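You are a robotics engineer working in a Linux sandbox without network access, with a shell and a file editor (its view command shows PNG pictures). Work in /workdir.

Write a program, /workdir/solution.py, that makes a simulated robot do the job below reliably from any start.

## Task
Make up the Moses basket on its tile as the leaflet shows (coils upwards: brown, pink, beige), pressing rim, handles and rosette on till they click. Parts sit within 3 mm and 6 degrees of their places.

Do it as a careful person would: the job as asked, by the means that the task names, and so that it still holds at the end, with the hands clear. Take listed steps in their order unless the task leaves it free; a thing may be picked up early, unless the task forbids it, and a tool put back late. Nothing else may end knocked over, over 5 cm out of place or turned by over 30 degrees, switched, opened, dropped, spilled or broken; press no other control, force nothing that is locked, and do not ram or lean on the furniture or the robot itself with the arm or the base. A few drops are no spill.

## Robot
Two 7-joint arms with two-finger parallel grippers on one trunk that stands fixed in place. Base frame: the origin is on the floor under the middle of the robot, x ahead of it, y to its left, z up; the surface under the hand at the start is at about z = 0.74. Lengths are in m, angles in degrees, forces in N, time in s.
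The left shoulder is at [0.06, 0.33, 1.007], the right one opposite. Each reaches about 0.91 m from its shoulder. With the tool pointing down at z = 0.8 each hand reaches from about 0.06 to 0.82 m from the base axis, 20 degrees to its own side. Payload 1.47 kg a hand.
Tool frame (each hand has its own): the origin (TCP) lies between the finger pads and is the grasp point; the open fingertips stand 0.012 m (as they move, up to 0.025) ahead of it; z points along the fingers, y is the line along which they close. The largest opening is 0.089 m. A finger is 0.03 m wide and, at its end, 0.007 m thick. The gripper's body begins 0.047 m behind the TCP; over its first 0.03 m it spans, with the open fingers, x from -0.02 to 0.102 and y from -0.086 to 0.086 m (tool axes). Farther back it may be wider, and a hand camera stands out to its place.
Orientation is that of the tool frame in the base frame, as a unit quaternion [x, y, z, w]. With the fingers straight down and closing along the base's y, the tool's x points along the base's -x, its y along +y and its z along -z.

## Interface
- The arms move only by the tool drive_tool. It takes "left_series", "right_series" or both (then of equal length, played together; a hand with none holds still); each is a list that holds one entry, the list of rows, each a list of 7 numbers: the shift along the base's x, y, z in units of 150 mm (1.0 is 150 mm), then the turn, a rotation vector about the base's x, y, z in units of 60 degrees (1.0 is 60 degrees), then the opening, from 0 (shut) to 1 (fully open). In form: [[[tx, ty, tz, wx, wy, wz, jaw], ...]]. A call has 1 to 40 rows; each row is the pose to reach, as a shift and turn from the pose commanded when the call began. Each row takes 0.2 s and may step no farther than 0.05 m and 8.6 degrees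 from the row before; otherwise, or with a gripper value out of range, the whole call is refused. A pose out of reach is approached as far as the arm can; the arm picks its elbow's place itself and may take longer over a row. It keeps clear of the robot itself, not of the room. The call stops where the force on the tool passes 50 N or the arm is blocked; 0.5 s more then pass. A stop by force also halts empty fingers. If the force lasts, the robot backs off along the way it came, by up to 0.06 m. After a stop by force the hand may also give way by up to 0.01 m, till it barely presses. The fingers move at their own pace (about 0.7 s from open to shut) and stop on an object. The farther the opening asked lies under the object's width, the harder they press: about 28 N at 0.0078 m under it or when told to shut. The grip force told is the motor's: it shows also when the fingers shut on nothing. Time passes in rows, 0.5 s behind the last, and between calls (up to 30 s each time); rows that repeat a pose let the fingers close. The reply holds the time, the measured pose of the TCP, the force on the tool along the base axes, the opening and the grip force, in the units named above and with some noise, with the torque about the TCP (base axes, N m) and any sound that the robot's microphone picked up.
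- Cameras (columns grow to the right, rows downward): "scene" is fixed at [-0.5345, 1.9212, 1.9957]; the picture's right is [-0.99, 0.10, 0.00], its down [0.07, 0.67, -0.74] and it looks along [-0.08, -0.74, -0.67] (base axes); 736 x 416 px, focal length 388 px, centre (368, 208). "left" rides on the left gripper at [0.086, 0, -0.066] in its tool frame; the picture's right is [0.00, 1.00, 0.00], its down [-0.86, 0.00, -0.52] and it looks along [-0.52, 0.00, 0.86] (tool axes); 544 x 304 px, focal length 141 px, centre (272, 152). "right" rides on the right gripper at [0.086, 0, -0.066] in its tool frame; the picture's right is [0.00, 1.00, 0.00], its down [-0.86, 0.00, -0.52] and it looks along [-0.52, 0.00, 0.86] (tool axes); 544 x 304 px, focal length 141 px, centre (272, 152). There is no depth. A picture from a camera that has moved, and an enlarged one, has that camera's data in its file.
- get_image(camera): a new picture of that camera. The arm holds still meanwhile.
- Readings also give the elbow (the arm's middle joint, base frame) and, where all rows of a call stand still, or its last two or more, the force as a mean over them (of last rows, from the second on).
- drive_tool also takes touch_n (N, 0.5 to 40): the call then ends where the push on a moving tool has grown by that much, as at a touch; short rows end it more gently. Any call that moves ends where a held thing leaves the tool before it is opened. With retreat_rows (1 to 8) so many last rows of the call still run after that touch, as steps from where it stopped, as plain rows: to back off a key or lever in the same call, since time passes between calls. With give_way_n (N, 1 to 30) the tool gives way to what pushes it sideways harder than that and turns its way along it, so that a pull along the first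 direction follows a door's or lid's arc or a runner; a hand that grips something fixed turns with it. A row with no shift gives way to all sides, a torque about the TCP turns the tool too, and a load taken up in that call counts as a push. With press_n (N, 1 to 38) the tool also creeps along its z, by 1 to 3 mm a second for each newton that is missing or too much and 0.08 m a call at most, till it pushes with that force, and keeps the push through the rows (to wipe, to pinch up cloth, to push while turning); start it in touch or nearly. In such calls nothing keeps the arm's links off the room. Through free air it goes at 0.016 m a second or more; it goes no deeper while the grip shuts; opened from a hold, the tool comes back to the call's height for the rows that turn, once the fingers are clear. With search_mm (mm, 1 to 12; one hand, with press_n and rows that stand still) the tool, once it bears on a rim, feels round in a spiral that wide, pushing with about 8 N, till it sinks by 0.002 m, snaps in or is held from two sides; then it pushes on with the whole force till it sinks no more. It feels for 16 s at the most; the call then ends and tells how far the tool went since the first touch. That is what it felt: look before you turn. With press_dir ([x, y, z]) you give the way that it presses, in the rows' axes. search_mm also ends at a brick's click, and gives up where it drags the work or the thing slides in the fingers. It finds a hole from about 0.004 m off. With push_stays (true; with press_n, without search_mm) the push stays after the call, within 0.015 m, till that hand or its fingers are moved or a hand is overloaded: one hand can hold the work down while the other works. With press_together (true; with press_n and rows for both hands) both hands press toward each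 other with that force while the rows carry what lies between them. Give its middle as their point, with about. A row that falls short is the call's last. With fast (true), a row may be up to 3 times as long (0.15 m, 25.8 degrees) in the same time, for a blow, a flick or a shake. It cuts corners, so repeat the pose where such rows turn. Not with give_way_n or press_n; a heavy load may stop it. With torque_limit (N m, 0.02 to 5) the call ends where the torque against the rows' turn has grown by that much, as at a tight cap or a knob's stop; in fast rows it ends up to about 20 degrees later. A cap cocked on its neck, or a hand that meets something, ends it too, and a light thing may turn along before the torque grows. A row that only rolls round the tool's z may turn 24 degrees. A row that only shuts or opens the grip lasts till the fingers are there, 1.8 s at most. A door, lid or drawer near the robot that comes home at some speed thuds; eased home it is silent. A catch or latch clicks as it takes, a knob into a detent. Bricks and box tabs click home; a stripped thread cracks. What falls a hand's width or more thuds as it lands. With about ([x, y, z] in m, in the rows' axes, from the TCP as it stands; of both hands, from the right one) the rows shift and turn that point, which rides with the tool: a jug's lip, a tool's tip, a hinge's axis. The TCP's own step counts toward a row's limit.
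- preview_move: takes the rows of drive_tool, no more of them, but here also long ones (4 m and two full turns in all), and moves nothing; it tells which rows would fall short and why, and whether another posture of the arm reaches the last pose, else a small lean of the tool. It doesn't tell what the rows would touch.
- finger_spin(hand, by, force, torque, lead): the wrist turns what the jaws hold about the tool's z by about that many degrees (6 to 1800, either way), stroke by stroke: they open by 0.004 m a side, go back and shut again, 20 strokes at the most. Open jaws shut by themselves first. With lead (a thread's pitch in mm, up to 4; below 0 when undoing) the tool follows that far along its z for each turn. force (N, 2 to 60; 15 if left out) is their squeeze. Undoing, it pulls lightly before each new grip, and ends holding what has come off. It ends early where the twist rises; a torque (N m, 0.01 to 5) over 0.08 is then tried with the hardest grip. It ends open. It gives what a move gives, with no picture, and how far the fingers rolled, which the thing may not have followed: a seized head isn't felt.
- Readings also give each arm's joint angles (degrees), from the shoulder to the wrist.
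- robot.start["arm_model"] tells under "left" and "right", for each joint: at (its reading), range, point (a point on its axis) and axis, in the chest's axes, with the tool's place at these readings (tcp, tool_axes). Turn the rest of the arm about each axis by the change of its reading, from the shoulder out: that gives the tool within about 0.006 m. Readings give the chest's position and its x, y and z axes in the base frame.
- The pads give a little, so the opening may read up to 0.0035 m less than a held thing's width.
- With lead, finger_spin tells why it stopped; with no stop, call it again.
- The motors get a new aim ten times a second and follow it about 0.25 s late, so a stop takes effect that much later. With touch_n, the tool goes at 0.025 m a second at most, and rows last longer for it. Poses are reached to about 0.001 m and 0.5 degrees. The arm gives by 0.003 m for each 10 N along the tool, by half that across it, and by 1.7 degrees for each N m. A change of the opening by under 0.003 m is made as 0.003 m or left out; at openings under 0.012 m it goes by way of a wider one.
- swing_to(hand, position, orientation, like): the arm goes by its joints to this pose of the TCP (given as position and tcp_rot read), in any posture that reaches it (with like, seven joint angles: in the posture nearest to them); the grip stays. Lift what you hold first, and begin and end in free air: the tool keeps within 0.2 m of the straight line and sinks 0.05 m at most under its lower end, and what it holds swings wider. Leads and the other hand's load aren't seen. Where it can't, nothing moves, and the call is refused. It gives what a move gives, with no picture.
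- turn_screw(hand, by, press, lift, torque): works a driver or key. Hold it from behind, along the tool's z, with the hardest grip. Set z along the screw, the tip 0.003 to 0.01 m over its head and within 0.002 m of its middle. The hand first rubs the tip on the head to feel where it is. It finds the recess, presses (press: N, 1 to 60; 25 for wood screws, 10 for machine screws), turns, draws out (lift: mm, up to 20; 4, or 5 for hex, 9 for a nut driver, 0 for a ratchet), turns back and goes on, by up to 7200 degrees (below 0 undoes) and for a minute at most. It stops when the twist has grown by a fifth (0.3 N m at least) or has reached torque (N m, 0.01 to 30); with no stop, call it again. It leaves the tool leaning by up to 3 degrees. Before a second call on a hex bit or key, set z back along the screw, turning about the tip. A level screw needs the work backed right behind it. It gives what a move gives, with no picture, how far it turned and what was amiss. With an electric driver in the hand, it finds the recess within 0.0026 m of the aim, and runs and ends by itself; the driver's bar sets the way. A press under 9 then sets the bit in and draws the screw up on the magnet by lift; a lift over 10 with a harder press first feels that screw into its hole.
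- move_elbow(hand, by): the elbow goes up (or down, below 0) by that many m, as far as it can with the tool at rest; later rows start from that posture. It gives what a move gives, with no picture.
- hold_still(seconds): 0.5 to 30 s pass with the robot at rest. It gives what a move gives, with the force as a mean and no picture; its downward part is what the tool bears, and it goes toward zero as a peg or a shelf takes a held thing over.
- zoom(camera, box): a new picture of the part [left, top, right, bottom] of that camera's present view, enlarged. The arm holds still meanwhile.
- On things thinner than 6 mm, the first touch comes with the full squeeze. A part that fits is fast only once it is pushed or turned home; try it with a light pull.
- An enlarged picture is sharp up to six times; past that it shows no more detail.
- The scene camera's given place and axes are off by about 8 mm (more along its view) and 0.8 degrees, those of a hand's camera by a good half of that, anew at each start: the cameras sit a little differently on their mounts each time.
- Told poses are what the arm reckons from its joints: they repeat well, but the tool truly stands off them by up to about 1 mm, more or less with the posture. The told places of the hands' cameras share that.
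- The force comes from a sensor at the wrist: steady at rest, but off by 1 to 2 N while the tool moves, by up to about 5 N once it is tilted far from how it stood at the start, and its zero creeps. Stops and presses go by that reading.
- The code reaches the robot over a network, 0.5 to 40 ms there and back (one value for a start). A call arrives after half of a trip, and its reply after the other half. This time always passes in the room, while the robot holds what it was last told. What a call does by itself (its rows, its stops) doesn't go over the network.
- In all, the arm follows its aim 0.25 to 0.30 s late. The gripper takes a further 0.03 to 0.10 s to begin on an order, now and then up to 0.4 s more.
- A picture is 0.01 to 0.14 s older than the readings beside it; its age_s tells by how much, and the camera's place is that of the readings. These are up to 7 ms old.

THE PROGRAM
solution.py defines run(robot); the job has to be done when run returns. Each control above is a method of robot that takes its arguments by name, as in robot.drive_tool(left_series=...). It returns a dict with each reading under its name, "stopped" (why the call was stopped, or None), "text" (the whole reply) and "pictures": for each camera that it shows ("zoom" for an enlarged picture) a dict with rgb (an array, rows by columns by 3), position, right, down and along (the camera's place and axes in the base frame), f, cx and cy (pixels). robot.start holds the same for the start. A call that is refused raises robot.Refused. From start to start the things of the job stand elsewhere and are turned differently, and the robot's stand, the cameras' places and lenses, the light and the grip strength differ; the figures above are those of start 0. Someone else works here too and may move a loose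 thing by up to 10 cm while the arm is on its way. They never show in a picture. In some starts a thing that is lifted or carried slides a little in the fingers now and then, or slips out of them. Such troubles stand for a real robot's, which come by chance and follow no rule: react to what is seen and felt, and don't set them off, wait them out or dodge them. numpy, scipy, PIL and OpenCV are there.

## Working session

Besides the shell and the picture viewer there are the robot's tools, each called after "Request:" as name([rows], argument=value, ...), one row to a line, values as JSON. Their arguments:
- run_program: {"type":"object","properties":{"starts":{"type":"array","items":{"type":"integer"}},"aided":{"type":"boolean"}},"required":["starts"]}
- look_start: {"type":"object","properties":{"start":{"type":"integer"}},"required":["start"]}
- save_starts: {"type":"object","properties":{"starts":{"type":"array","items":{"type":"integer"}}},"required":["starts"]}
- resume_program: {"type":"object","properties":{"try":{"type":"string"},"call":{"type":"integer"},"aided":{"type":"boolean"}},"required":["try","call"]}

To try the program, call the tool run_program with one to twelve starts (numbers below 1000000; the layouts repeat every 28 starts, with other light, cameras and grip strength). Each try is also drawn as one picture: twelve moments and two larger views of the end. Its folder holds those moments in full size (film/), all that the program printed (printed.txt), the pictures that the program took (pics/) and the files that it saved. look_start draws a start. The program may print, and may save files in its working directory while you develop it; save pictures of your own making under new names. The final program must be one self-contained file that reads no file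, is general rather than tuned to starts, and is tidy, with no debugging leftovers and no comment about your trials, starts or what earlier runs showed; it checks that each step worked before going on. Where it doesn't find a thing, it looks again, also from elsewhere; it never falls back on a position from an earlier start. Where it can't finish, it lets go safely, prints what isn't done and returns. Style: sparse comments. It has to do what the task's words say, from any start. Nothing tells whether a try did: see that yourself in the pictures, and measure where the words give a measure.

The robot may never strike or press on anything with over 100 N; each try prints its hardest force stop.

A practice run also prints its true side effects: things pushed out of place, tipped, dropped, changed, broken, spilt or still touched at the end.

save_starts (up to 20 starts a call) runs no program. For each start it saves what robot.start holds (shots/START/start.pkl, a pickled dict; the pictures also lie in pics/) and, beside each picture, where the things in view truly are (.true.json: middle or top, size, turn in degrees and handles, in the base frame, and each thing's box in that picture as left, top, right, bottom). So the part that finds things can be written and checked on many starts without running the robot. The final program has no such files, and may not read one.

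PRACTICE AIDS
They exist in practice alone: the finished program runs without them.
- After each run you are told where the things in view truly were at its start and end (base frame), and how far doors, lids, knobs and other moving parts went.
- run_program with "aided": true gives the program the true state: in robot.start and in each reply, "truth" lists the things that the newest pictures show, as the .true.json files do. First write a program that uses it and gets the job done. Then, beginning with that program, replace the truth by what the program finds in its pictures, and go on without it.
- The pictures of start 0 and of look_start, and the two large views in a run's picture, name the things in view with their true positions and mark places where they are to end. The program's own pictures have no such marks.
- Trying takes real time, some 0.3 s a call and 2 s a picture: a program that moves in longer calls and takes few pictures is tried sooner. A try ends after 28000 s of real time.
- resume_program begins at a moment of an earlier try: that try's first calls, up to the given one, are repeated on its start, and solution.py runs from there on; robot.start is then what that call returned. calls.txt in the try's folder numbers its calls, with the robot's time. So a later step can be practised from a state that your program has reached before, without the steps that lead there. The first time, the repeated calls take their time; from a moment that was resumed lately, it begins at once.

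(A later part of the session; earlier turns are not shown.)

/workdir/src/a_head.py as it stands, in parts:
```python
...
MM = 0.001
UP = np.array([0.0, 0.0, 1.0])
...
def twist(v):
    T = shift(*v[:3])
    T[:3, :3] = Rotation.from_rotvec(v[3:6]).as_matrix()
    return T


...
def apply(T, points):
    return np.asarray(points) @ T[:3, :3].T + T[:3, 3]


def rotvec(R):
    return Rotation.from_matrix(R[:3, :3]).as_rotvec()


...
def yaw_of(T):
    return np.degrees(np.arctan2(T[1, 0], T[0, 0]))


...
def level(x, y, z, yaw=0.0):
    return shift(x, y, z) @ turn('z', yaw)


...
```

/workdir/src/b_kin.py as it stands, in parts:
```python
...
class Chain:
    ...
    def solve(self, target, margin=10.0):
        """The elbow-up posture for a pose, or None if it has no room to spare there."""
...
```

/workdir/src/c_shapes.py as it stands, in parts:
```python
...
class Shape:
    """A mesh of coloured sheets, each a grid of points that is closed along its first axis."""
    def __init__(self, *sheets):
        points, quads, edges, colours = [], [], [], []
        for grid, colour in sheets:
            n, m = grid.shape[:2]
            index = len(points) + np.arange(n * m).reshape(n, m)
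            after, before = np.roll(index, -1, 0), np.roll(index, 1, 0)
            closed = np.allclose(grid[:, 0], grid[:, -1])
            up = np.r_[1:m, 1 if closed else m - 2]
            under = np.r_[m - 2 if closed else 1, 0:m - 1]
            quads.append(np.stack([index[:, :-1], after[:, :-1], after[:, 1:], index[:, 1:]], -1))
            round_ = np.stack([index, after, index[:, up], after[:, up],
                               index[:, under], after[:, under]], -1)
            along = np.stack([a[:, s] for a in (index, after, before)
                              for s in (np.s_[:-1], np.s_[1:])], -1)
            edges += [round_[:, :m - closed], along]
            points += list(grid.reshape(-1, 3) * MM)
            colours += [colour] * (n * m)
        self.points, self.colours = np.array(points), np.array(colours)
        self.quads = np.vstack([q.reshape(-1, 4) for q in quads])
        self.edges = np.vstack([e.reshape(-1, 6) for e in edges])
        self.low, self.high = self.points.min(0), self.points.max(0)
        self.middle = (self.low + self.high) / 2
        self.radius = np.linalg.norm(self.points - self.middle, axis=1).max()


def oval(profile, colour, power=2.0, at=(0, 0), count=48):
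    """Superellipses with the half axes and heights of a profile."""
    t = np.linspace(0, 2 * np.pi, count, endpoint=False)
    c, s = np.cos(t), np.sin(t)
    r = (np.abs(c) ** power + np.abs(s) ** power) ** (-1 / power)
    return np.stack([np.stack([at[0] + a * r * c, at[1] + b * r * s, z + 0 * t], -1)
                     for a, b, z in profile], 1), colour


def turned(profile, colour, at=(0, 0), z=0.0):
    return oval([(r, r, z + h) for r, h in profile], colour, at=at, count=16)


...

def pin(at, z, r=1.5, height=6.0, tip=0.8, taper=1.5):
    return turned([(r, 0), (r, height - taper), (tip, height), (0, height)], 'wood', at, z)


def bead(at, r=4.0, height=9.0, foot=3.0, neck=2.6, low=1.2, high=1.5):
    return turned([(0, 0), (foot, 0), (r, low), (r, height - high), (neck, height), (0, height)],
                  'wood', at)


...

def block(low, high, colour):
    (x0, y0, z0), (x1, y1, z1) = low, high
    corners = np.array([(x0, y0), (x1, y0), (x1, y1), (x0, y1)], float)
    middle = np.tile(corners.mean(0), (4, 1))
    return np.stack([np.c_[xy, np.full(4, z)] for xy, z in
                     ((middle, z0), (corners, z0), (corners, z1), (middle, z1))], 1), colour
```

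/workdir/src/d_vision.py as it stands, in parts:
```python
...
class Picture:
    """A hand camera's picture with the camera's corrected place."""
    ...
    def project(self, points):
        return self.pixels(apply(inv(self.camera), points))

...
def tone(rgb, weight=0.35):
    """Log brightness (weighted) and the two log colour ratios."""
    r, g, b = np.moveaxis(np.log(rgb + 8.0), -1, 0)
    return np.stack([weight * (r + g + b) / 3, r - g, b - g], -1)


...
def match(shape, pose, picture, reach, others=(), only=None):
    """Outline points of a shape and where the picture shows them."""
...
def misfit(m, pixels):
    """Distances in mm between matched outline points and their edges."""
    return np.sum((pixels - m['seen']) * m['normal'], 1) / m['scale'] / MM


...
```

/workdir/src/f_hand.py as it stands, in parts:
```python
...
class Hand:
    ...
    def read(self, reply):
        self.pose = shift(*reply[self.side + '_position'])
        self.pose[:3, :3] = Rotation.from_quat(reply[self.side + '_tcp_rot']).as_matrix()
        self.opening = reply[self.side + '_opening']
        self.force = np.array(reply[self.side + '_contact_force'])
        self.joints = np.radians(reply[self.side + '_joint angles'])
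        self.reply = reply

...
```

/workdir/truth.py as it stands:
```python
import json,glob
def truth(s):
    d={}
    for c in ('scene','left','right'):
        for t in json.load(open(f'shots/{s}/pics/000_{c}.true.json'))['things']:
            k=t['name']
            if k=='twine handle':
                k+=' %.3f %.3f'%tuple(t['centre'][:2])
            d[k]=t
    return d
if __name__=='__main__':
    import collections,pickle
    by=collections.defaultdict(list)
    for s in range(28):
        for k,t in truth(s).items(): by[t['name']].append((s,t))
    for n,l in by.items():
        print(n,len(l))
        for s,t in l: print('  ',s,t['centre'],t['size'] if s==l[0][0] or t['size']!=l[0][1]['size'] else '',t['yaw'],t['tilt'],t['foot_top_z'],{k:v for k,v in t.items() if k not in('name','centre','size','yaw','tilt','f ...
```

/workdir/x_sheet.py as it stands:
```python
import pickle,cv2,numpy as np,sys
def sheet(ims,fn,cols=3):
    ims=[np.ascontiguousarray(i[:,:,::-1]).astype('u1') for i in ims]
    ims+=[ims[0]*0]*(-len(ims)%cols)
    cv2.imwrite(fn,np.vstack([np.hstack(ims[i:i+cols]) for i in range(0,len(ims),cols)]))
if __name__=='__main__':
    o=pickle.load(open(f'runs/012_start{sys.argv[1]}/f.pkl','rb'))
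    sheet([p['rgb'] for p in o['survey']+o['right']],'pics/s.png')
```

View /workdir/pics/s6.png

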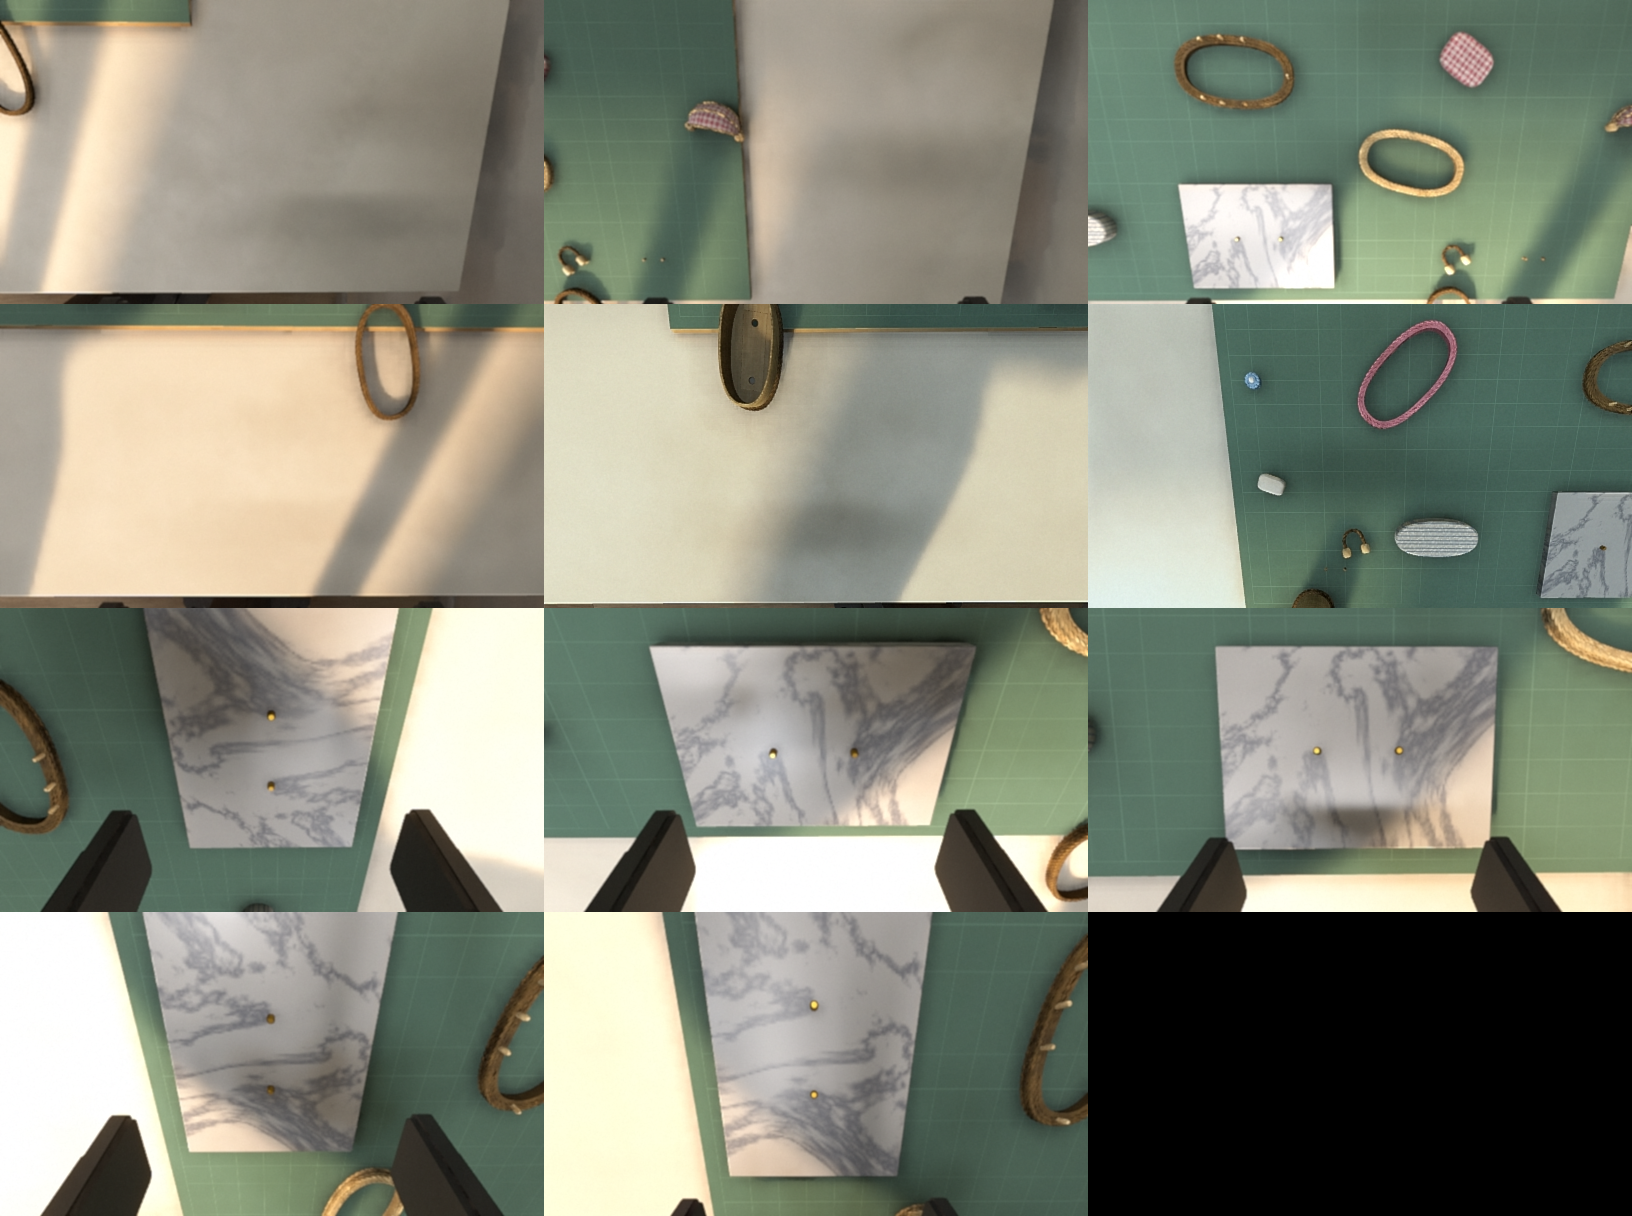

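View /workdir/pics/s22.png

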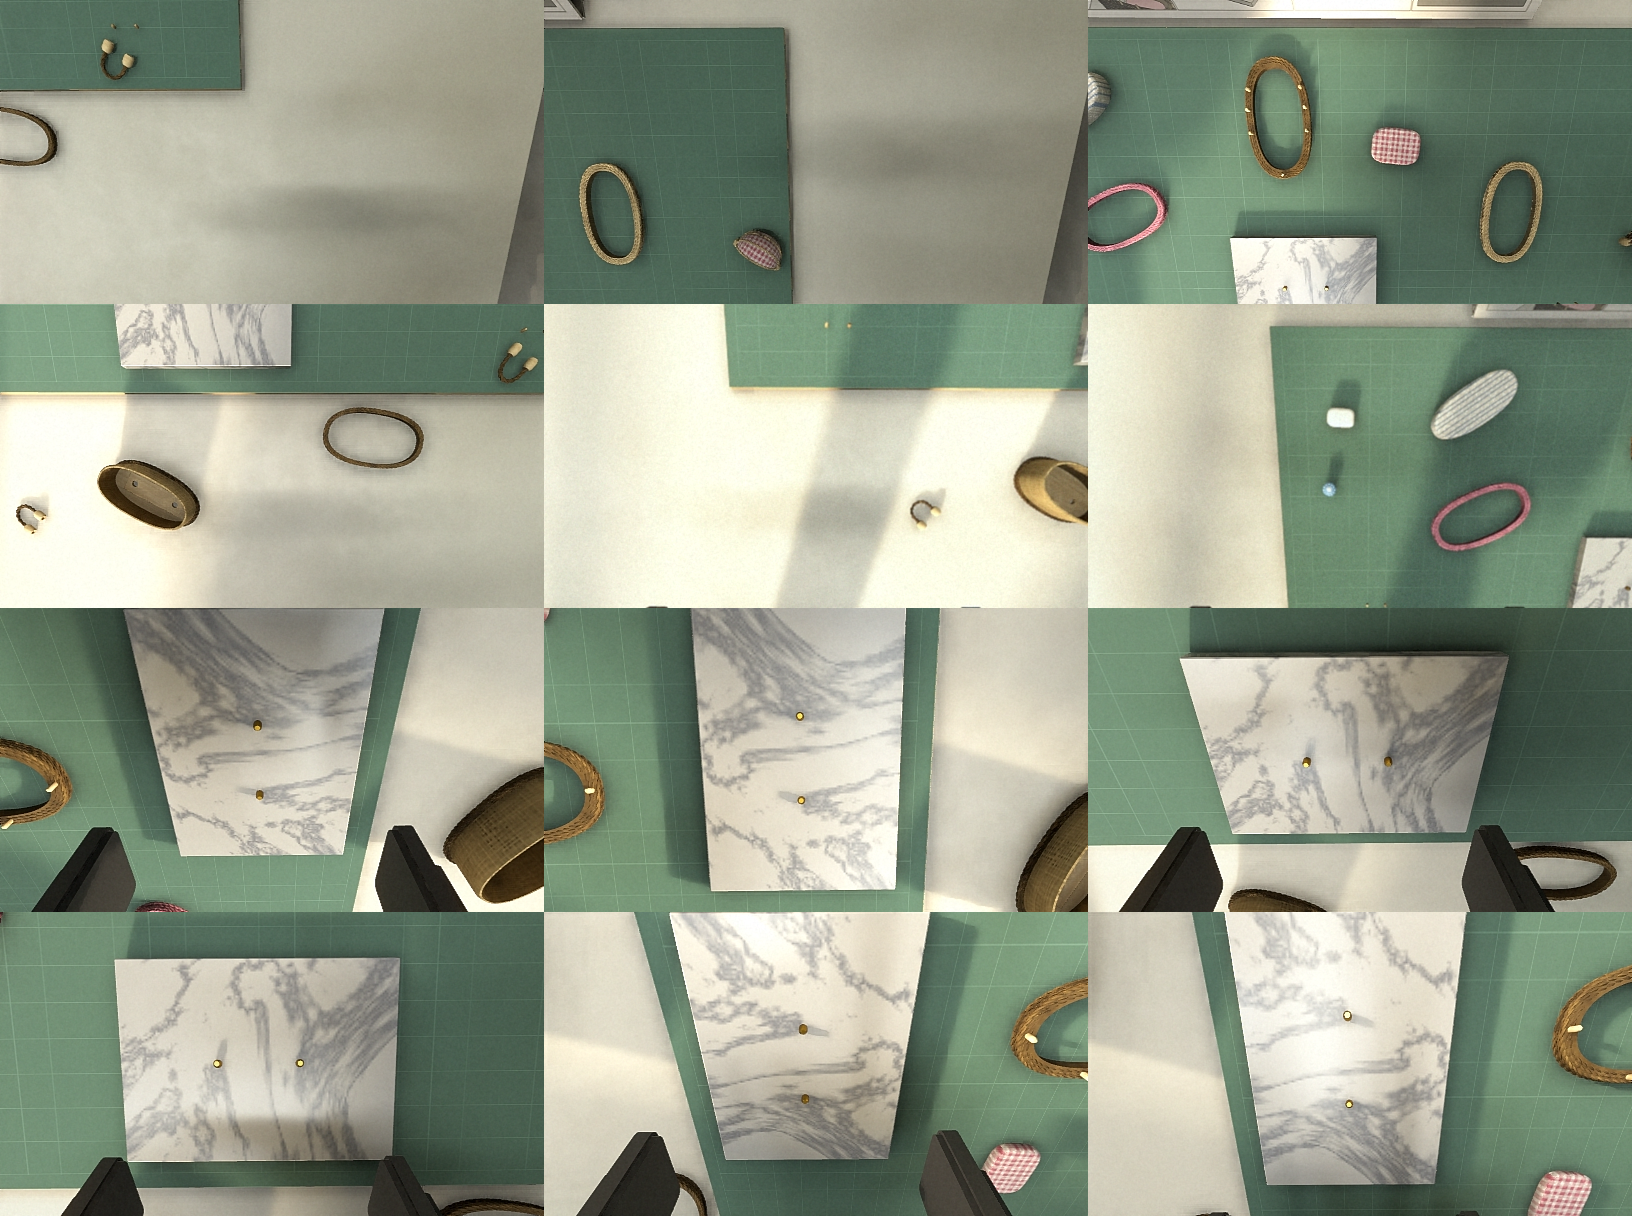

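```bash
cd /workdir && cat > x_lib.py <<'E'
import glob,pickle,sys,time
exec(''.join(open(f).read() for f in sorted(glob.glob('/workdir/src/[a-e]*.py'))))
np.set_printoptions(precision=2,suppress=True,linewidth=170)
from truth import truth
from x_sheet import sheet
def load_pic(d):
    p=Picture.__new__(Picture);p.__dict__.update(d);p.rgb=p.rgb.astype(np.float32);return p
E
cat > t.py <<'E'
from x_lib import *
ims=[]
for s in (6,8,12,14,17,22,23,25):
    o=pickle.load(open(f'runs/012_start{s}/f.pkl','rb'))
    row=[]
    for d in o['survey']:
        p=load_pic(d);t=tone(cv2.GaussianBlur(p.rgb,(0,0),1.2),1)
        H=np.histogram2d(t[...,2].ravel(),t[...,1].ravel(),bins=200,range=[[-1.2,.8],[-1,1]])[0]
        row.append(H)
    for H in (sum(row[:4]),sum(row[4:])):
        im=np.clip(np.log(1+H)*45,0,255).astype('u1');im=cv2.resize(im,None,fx=2,fy=2,interpolation=0)
        im=cv2.applyColorMap(im,cv2.COLORMAP_TURBO)[...,::-1].copy()
        for k in range(0,400,40):
            im[k,::4]=150;im[::4,k]=150
        im[240,:]=255;im[:,200]=255
        cv2.putText(im,str(s),(5,20),0,.6,(255,255,255));ims.append(im)
sheet(ims,'pics/t.png',4)
E
python t.py
```

```text
(no output)
```

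View /workdir/pics/t.png

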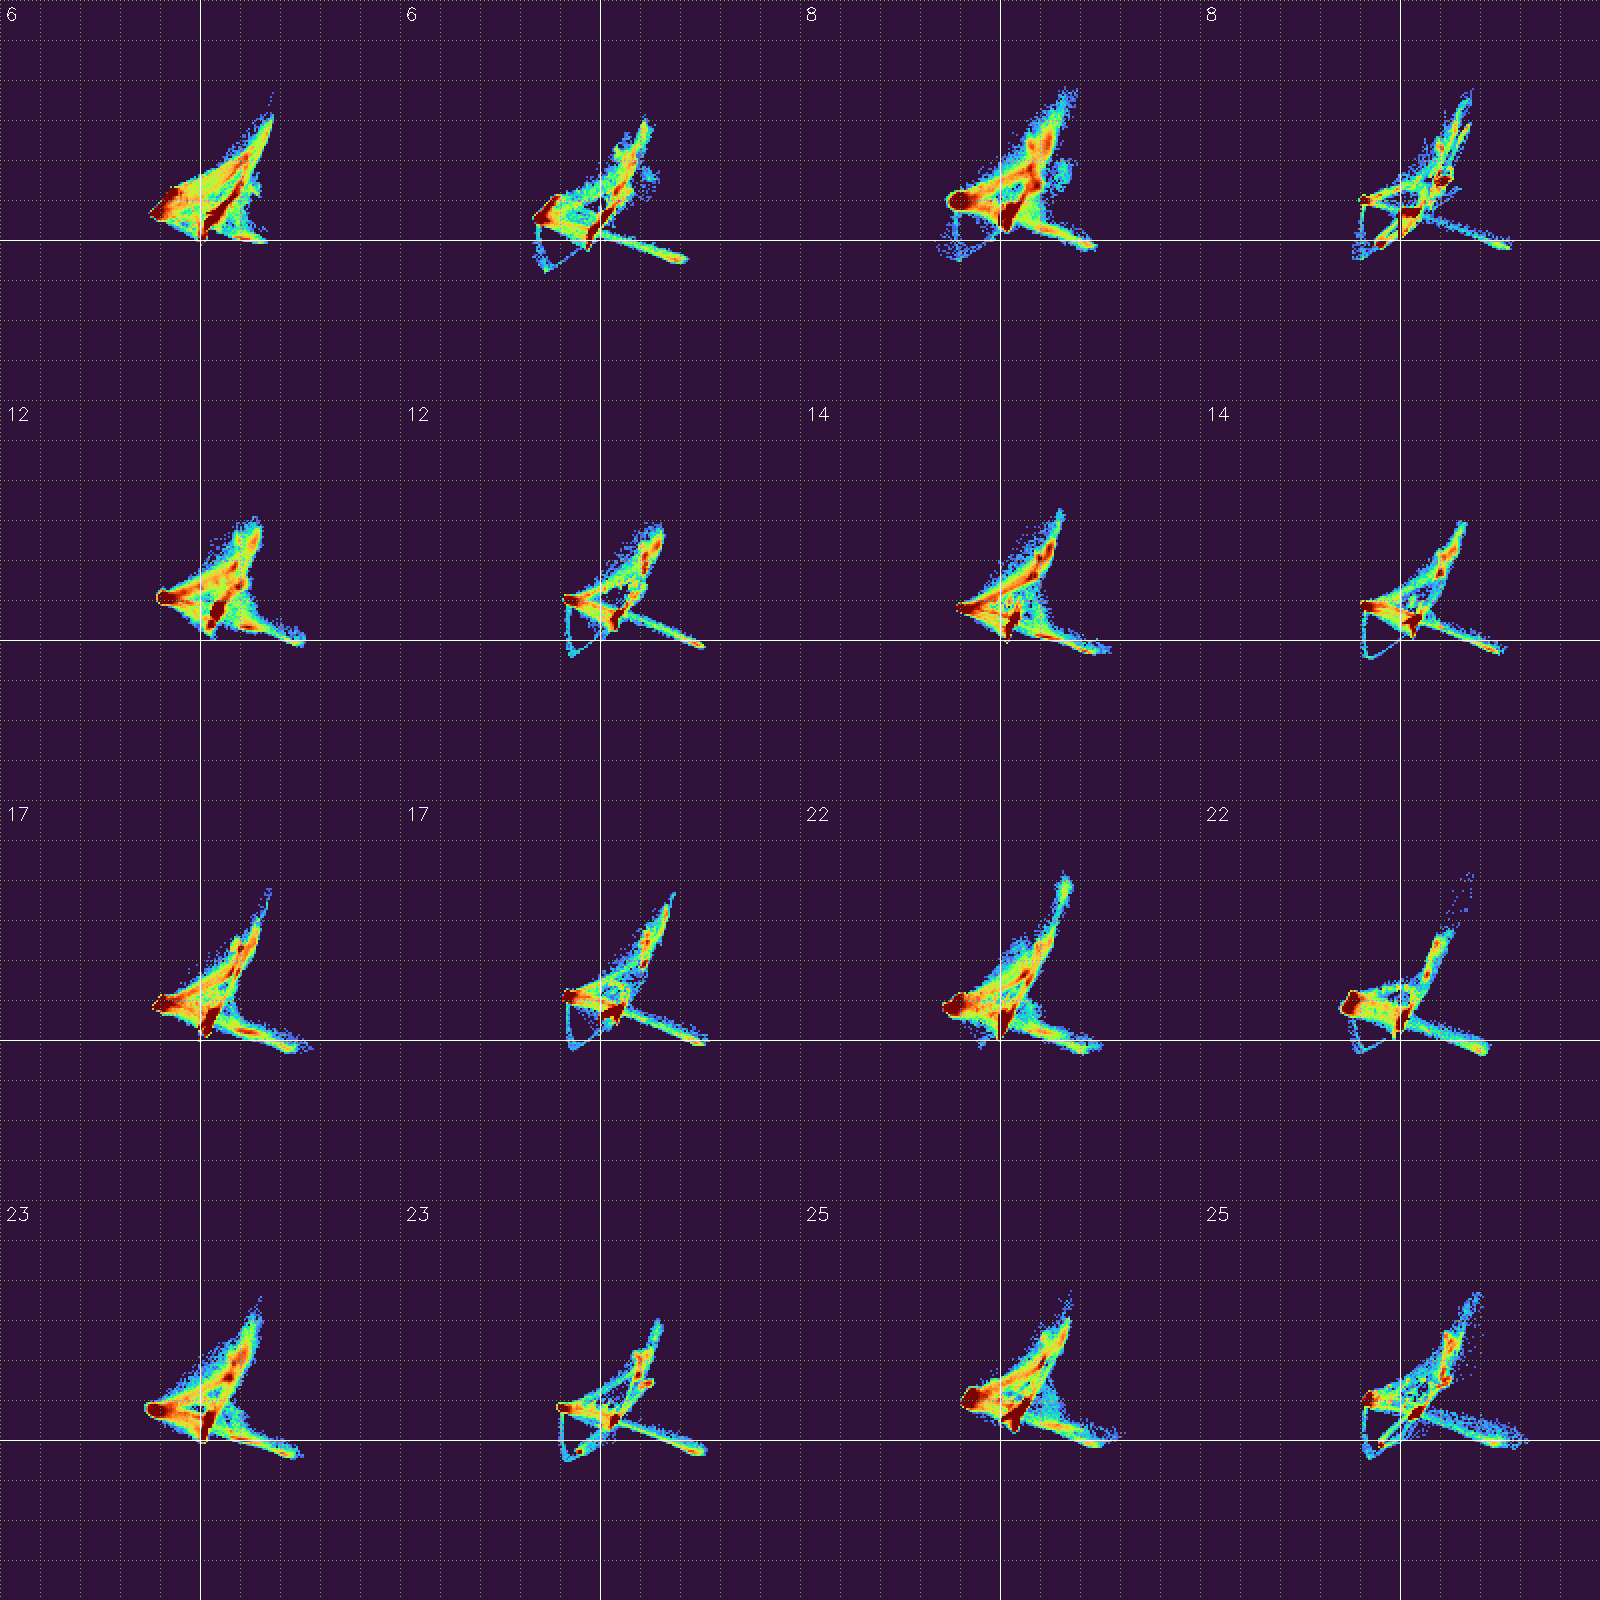

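```bash
cd /workdir && python - <<'E'
import re
s=open('src/c_shapes.py').read()
s=s.replace('''        self.radius = np.linalg.norm(self.points - self.middle, axis=1).max()
''','''        self.radius = np.linalg.norm(self.points - self.middle, axis=1).max()
        self.cloud = self.sprinkle(max(0.8 * MM, self.radius / 65))

    def sprinkle(self, spacing):
        """Points all over the surface."""
        cloud = []
        for a, b, c, d in self.points[self.quads]:
            n, m = (int(np.linalg.norm(side, axis=1).max() / spacing) + 1
                    for side in ([b - a, c - d], [d - a, c - b]))
            s, t = np.mgrid[0:n + 1, 0:m + 1].reshape(2, -1, 1) / np.reshape([n, m], (2, 1, 1))
            cloud.append((a + s * (b - a)) * (1 - t) + (d + s * (c - d)) * t)
        cloud = np.vstack(cloud)
        return cloud[np.unique(np.round(cloud / spacing), axis=0, return_index=True)[1]]
''')
s=s.replace('''def pin(at, z, r=1.5, height=6.0, tip=0.8, taper=1.5):
    return turned([(r, 0), (r, height - taper), (tip, height), (0, height)], 'wood', at, z)
''','''def pin(at, z, r=1.5, height=6.0, tip=0.8, taper=1.5, colour='wood'):
    return turned([(r, 0), (r, height - taper), (tip, height), (0, height)], colour, at, z)
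''')
s=s.replace("def bead(at, r=4.0, height=9.0, foot=3.0, neck=2.6, low=1.2, high=1.5):","def bead(at, r=4.1, height=9.0, foot=3.2, neck=2.7, low=1.5, high=1.7):")
s=s[:s.index('def block')]+'''def slab(a, b, height, colour):
    """A block that hangs from z = 0: its top, and its sides as a sheet of their own."""
    corners = np.array([(-a, -b, 0), (a, -b, 0), (a, b, 0), (-a, b, 0)], float)
    return (np.stack([corners, 0 * corners], 1), colour), (np.stack([corners - height * UP, corners], 1), 'shade')


'''
s=s[:s.index('def slab')]+'''def slab(a, b, height, colour):
    """A block that hangs from z = 0; only its upper edges have its colour."""
    corners = np.array([(-a, -b, 0), (a, -b, 0), (a, b, 0), (-a, b, 0)], float)
    rows = [corners * 0 - height * UP, corners - height * UP, corners, corners * 0]
    return np.stack(rows, 1), ['shade', 'shade', colour, colour]


'''
s=s.replace("colours += [colour] * (n * m)","colours += list(np.broadcast_to(colour, (n, m)).ravel())")
open('src/c_shapes.py','w').write(s)
E
cat > t.py <<'E'
from x_lib import *
def tile(px=22,r=2,h=5,a=75,b=55,tip=1.2,tap=1.5): return Shape(slab(a,b,10,'marble'),*[pin((s*px,0),0,r,h,tip,tap,'brass') for s in(1,-1)])
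TILE=tile()
def calibrate(pictures,pose,only=('marble','brass')):
    slack=np.r_[[6*MM]*3,np.radians([.7]*3),20*MM,20*MM,3*MM,np.radians([.03,.03,5])]
    v=np.zeros(12)
    def place(v):
        for p in pictures: p.camera=p.told@twist(v[:6]*slack[:6])
        return pose@twist(v[6:]*slack[6:])
    for reach in (14,8,4,2,1.2,.8,.8):
        T=place(v)
        ms=[m for m in (match(TILE,T,p,reach*MM,only=only if reach<3 else only[:1]) for p in pictures) if m]
        def errors(v):
            T=place(v);return np.concatenate([misfit(m,m['picture'].project(apply(T,m['points']))) for m in ms])
        weight=np.concatenate([m['weight'] for m in ms])
        for _ in range(5):
            r=errors(v);J=np.stack([(errors(v+d)-r)/1e-3 for d in 1e-3*np.eye(12)],1)
            w=weight/(1+(r/(.4*reach))**2)**2/(reach*2)**2
            v=v-np.linalg.solve(J.T@(J*w[:,None])+np.eye(12),J.T@(w*r)+v)
    r=errors(v)
    return twist(v[:6]*slack[:6]),place(v),np.mean((abs(r)<.5)&(weight>.2)),np.median(abs(r))
fixes={}
for s in (6,8,12,14,17,22,23,25):
    o=pickle.load(open(f'runs/012_start{s}/f.pkl','rb'));c=truth(s)['small marble tile']['centre']
    for side in('right','left'):
        pics=[load_pic(d) for d in o[side]];t=time.time()
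        fix,T,q,med=calibrate(pics,level(c[0]+.006,c[1]-.005,.759,-89))
        fixes[s,side]=fix
        print(s,side,len(pics),'fix',fix[:3,3]*1000,np.degrees(rotvec(fix)),'tile',(T[:3,3]-[c[0],c[1],.759])*1000,'%.2f q %.2f med %.2f'%(yaw_of(T),q,med),'touch',np.round(o.get('touch'+side,(0,0)),4)*[1000,1],'%.1fs'%(time.time()-t))
        if s==22 and side=='right':keep=T,pics
pickle.dump(fixes,open('fixes.pkl','wb'))
E
python t.py
```

```text
6 right 5 fix [-0.64  5.43  3.43] [0.22 0.5  0.17] tile [-1.   -0.36 -0.05] -90.12 q 0.99 med 0.07 touch [759.3   0.7] 0.3s
6 left 6 fix [-3.28 -1.25  8.68] [ 0.1  -0.09  0.21] tile [-0.83 -0.64  0.91] -90.01 q 0.99 med 0.08 touch [760.2   0.2] 0.3s
8 right 6 fix [ 0.2   0.9  -6.19] [-0.03  0.02  0.22] tile [ 0.36 -1.52 -0.32] -90.01 q 0.98 med 0.08 touch [759.5   0.2] 0.3s
8 left 2 fix [0.38 0.46 5.83] [ 0.24 -0.19  0.01] tile [-0.24 -1.38  1.4 ] -90.18 q 0.99 med 0.06 touch [0 0] 0.1s
12 right 5 fix [-1.29 -0.68  1.92] [ 0.05 -0.06  0.05] tile [ 0.31 -0.78 -0.28] -90.03 q 0.99 med 0.06 touch [759.2   0.3] 0.3s
12 left 6 fix [ 4.18 -3.49  1.4 ] [0.47 0.01 0.4 ] tile [ 0.75 -0.93 -0.88] -90.20 q 0.98 med 0.07 touch [759.2   1.2] 0.3s
14 right 6 fix [-3.35  3.89  5.69] [ 0.11  0.12 -0.63] tile [0.81 0.1  0.24] -89.94 q 0.98 med 0.06 touch [759.3  -0.1] 0.4s
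14 left 6 fix [-0.41 -5.14  1.09] [0.03 0.   0.64] tile [ 1.04  0.08 -0.41] -90.05 q 0.99 med 0.08 touch [759.2   0.3] 0.4s
17 right 6 fix [ 2.64 -1.38  7.9 ] [ 0.06  0.6  -0.52] tile [ 0.13  1.26 -0.99] -89.93 q 0.98 med 0.10 touch [758.7   0.2] 0.4s
17 left 6 fix [-4.42  0.25 -0.05] [ 0.29 -0.14  0.14] tile [ 0.26  1.26 -0.13] -90.04 q 0.99 med 0.08 touch [759.    0.9] 0.4s
22 right 6 fix [ 6.   -0.46  3.06] [-0.05  0.33 -0.05] tile [0.64 0.88 0.85] -89.66 q 0.99 med 0.09 touch [759.6   1. ] 0.4s
22 left 6 fix [0.9  2.55 2.26] [-0.37 -0.03 -0.24] tile [ 0.57  0.78 -0.47] -90.04 q 1.00 med 0.07 touch [759.7   0.2] 0.4s
23 right 6 fix [0.81 1.97 4.52] [ 0.25 -0.02 -0.33] tile [ 0.99 -0.38  0.33] -89.90 q 0.99 med 0.07 touch [759.5   0.3] 0.4s
23 left 5 fix [-0.81 -1.88  7.  ] [0.32 0.34 0.22] tile [ 1.46 -1.14 -0.17] -89.83 q 0.99 med 0.09 touch [760.    0.3] 0.3s
25 right 6 fix [ 0.63  0.89 -1.03] [-0.34  0.03  0.5 ] tile [-0.66  0.55  0.17] -90.15 q 0.97 med 0.07 touch [759.4   0.1] 0.3s
25 left 5 fix [-5.53  1.31 -0.92] [0.36 0.47 0.19] tile [-0.55 -0.11  0.27] -90.00 q 0.99 med 0.07 touch [759.2   0.9] 0.3s
```

```bash
cd /workdir && cat > t.py <<'E'
from x_lib import *
o=pickle.load(open('runs/007_start0/parts.pkl','rb'))
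print(o.keys())
for k in o:
    if k.startswith('leaf'): print(k,type(o[k]), {a:(getattr(b,'shape',b)) for a,b in (o[k][0] if isinstance(o[k],list) else o[k]).items()})
E
python t.py; ls runs/007_start0/ runs/006_start0; python truth.py | grep -v '^   ' 
```

```text
dict_keys(['leaf0', 'leaf1', 'leaf2', 'tile0', 'tile1', 'tile2', 'rim0', 'rim1', 'rim2', 'beige0', 'beige1', 'beige2', 'quilt0', 'quilt1', 'quilt2', 'hood0', 'hood1', 'hood2', 'brown0', 'brown1', 'brown2', 'h10', 'h11', 'h12', 'h20', 'h21', 'h22', 'lining0', 'lining1', 'lining2', 'pink0', 'pink1', 'pink2', 'matt0', 'matt1', 'matt2', 'ros0', 'ros1', 'ros2', 'pillow0', 'pillow1', 'pillow2'])
leaf0 <class 'dict'> {'position': (3,), 'right': (3,), 'down': (3,), 'along': (3,), 'f': 702.9, 'cx': 274.0, 'cy': 229.0, 'age_s': 0.062, 'rgb': (304, 544, 3)}
leaf1 <class 'dict'> {'position': (3,), 'right': (3,), 'down': (3,), 'along': (3,), 'f': 702.9, 'cx': 275.0, 'cy': 229.0, 'age_s': 0.08, 'rgb': (304, 544, 3)}
leaf2 <class 'dict'> {'position': (3,), 'right': (3,), 'down': (3,), 'along': (3,), 'f': 702.9, 'cx': 273.5, 'cy': 228.0, 'age_s': 0.085, 'rgb': (304, 544, 3)}
runs/006_start0:
calls.txt
film
film.png
leaf.pkl
pics
printed.txt
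solution.py

runs/007_start0/:
calls.txt
film
film.png
parts.pkl
pics
printed.txt
solution.py
hessian lining 28
brown twine coil 28
pink twine coil 28
beige twine coil 28
oval mattress 28
tiny pillow 25
gingham quilt 28
gingham hood 28
pinned rim 28
twine handle 55
small marble tile 28
green project board 24
ribbon rosette 3
```

View /workdir/pics/leaf2.png

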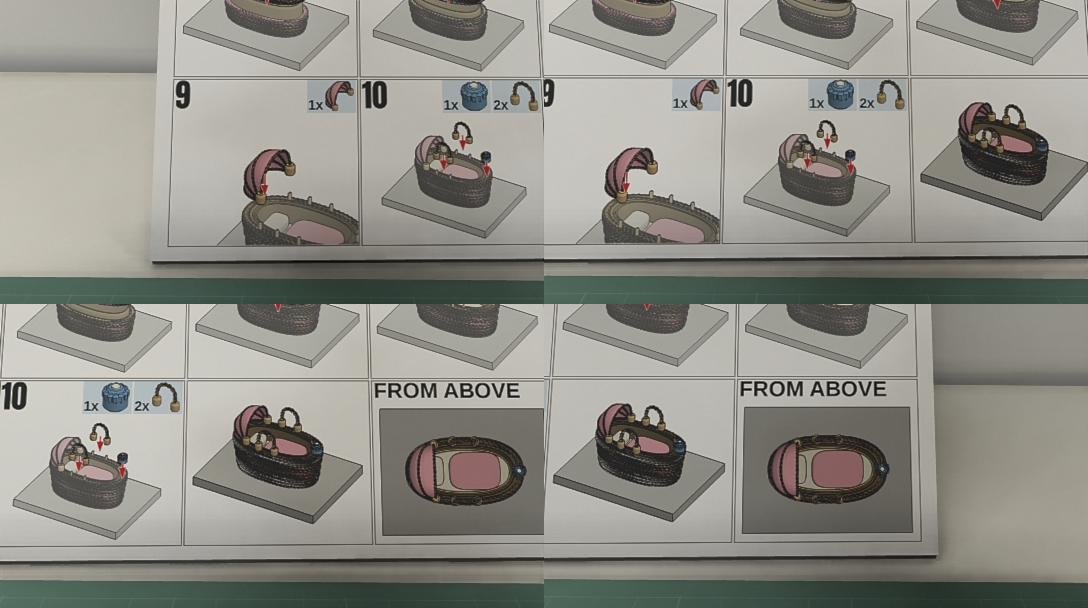

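View /workdir/pics/d_ros.png

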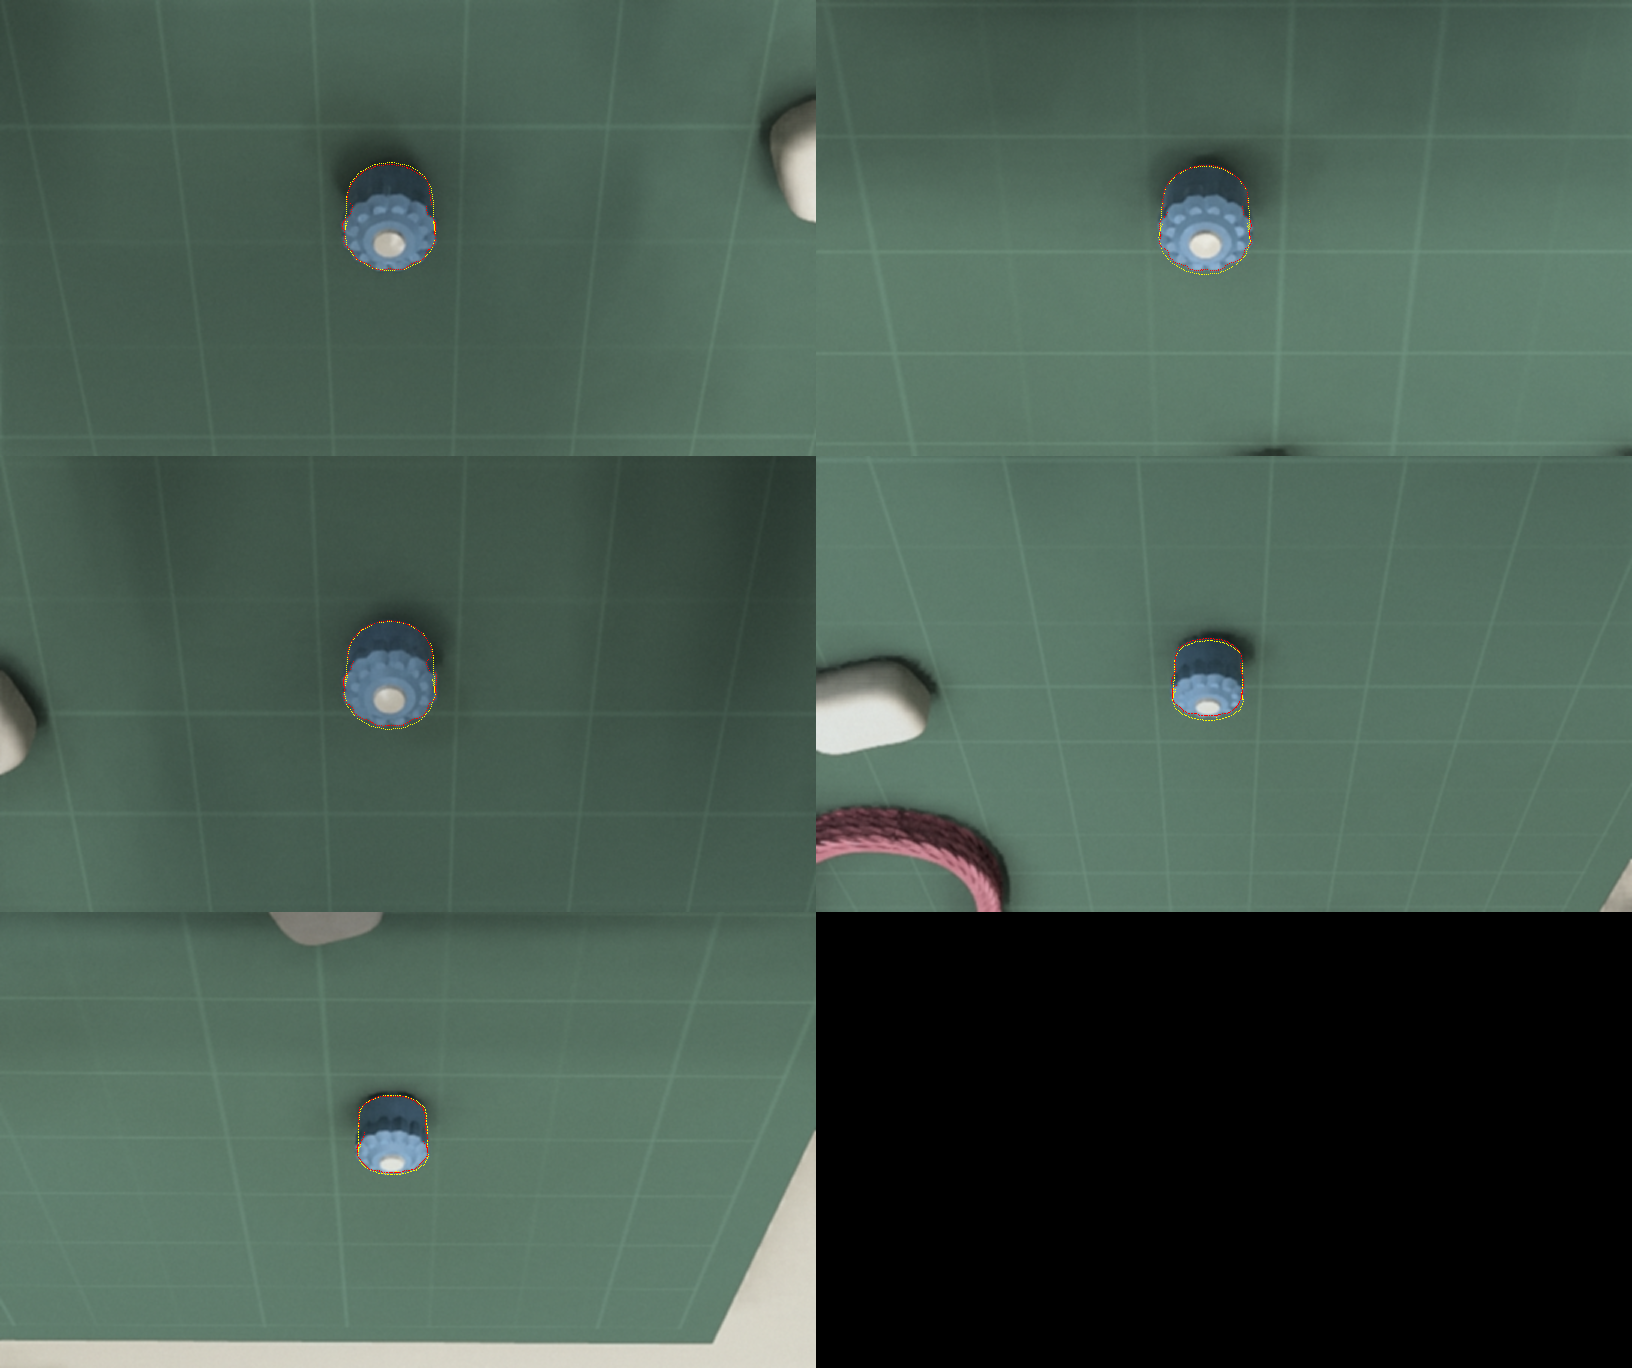

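```bash
cd /workdir && cat > t.py <<'E'
from x_lib import *
o=pickle.load(open('runs/007_start0/parts.pkl','rb'))
sheet([cv2.resize(o['leaf2']['rgb'],None,fx=2.5,fy=2.5,interpolation=cv2.INTER_CUBIC)],'pics/t.png',1)
E
python t.py; python truth.py | grep -A3 -E '^(tiny|ribbon|gingham quilt|oval|hess|pinned|gingham hood|twine)'
```

```text
hessian lining 28
   0 [0.446, 0.109, 0.765] [0.095, 0.051, 0.039] -47.0 8 [0.738, 0.791] 
   1 [0.574, 0.068, 0.768]  14.0 0 [0.749, 0.788] 
   2 [0.468, 0.182, 0.767]  83.0 20 [0.738, 0.796] 
--
oval mattress 28
   0 [0.73, 0.018, 0.758] [0.08, 0.036, 0.019] 96.0 0 [0.749, 0.768] 
   1 [0.794, 0.093, 0.758]  127.0 0 [0.749, 0.768] 
   2 [0.746, -0.217, 0.758]  79.0 0 [0.749, 0.768] 
--
tiny pillow 25
   0 [0.63, 0.17, 0.754] [0.016, 0.025, 0.01] -70.0 0 [0.749, 0.759] 
   1 [0.63, 0.159, 0.754]  149.0 0 [0.749, 0.759] 
   2 [0.7, 0.125, 0.754]  -124.0 0 [0.749, 0.759] 
--
gingham quilt 28
   0 [0.715, -0.332, 0.753] [0.046, 0.033, 0.009] 136.0 0 [0.749, 0.758] 
   1 [0.8, -0.159, 0.753]  61.0 0 [0.749, 0.758] 
   2 [0.738, -0.118, 0.753]  102.0 0 [0.749, 0.758] 
--
gingham hood 28
   0 [0.633, -0.507, 0.765] [0.029, 0.055, 0.032] 90.0 4 [0.748, 0.782] 
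   1 [0.731, -0.374, 0.765]  -15.0 4 [0.748, 0.782] 
   2 [0.751, -0.427, 0.765]  -52.0 4 [0.748, 0.782] 
--
pinned rim 28
   0 [0.689, -0.08, 0.756] [0.106, 0.059, 0.014] -179.0 0 [0.749, 0.763] 
   1 [0.739, -0.077, 0.756]  -164.0 0 [0.749, 0.763] 
   2 [0.67, -0.18, 0.756]  -90.0 0 [0.749, 0.763] 
--
twine handle 55
   0 [0.404, -0.081, 0.743] [0.028, 0.008, 0.028] -174.0 97 [0.737, 0.749] 
   0 [0.533, -0.283, 0.752] [0.028, 0.008, 0.028] 96.0 97 [0.746, 0.758] 
   1 [0.596, 0.013, 0.752]  -173.0 97 [0.746, 0.758] 
--
ribbon rosette 3
   9 [0.627, 0.217, 0.755] [0.012, 0.012, 0.012] 21.0 0 [0.749, 0.76] 
   15 [0.686, 0.196, 0.755]  -31.0 0 [0.749, 0.76] 
   20 [0.628, 0.213, 0.755]  -23.0 0 [0.749, 0.76] 
```

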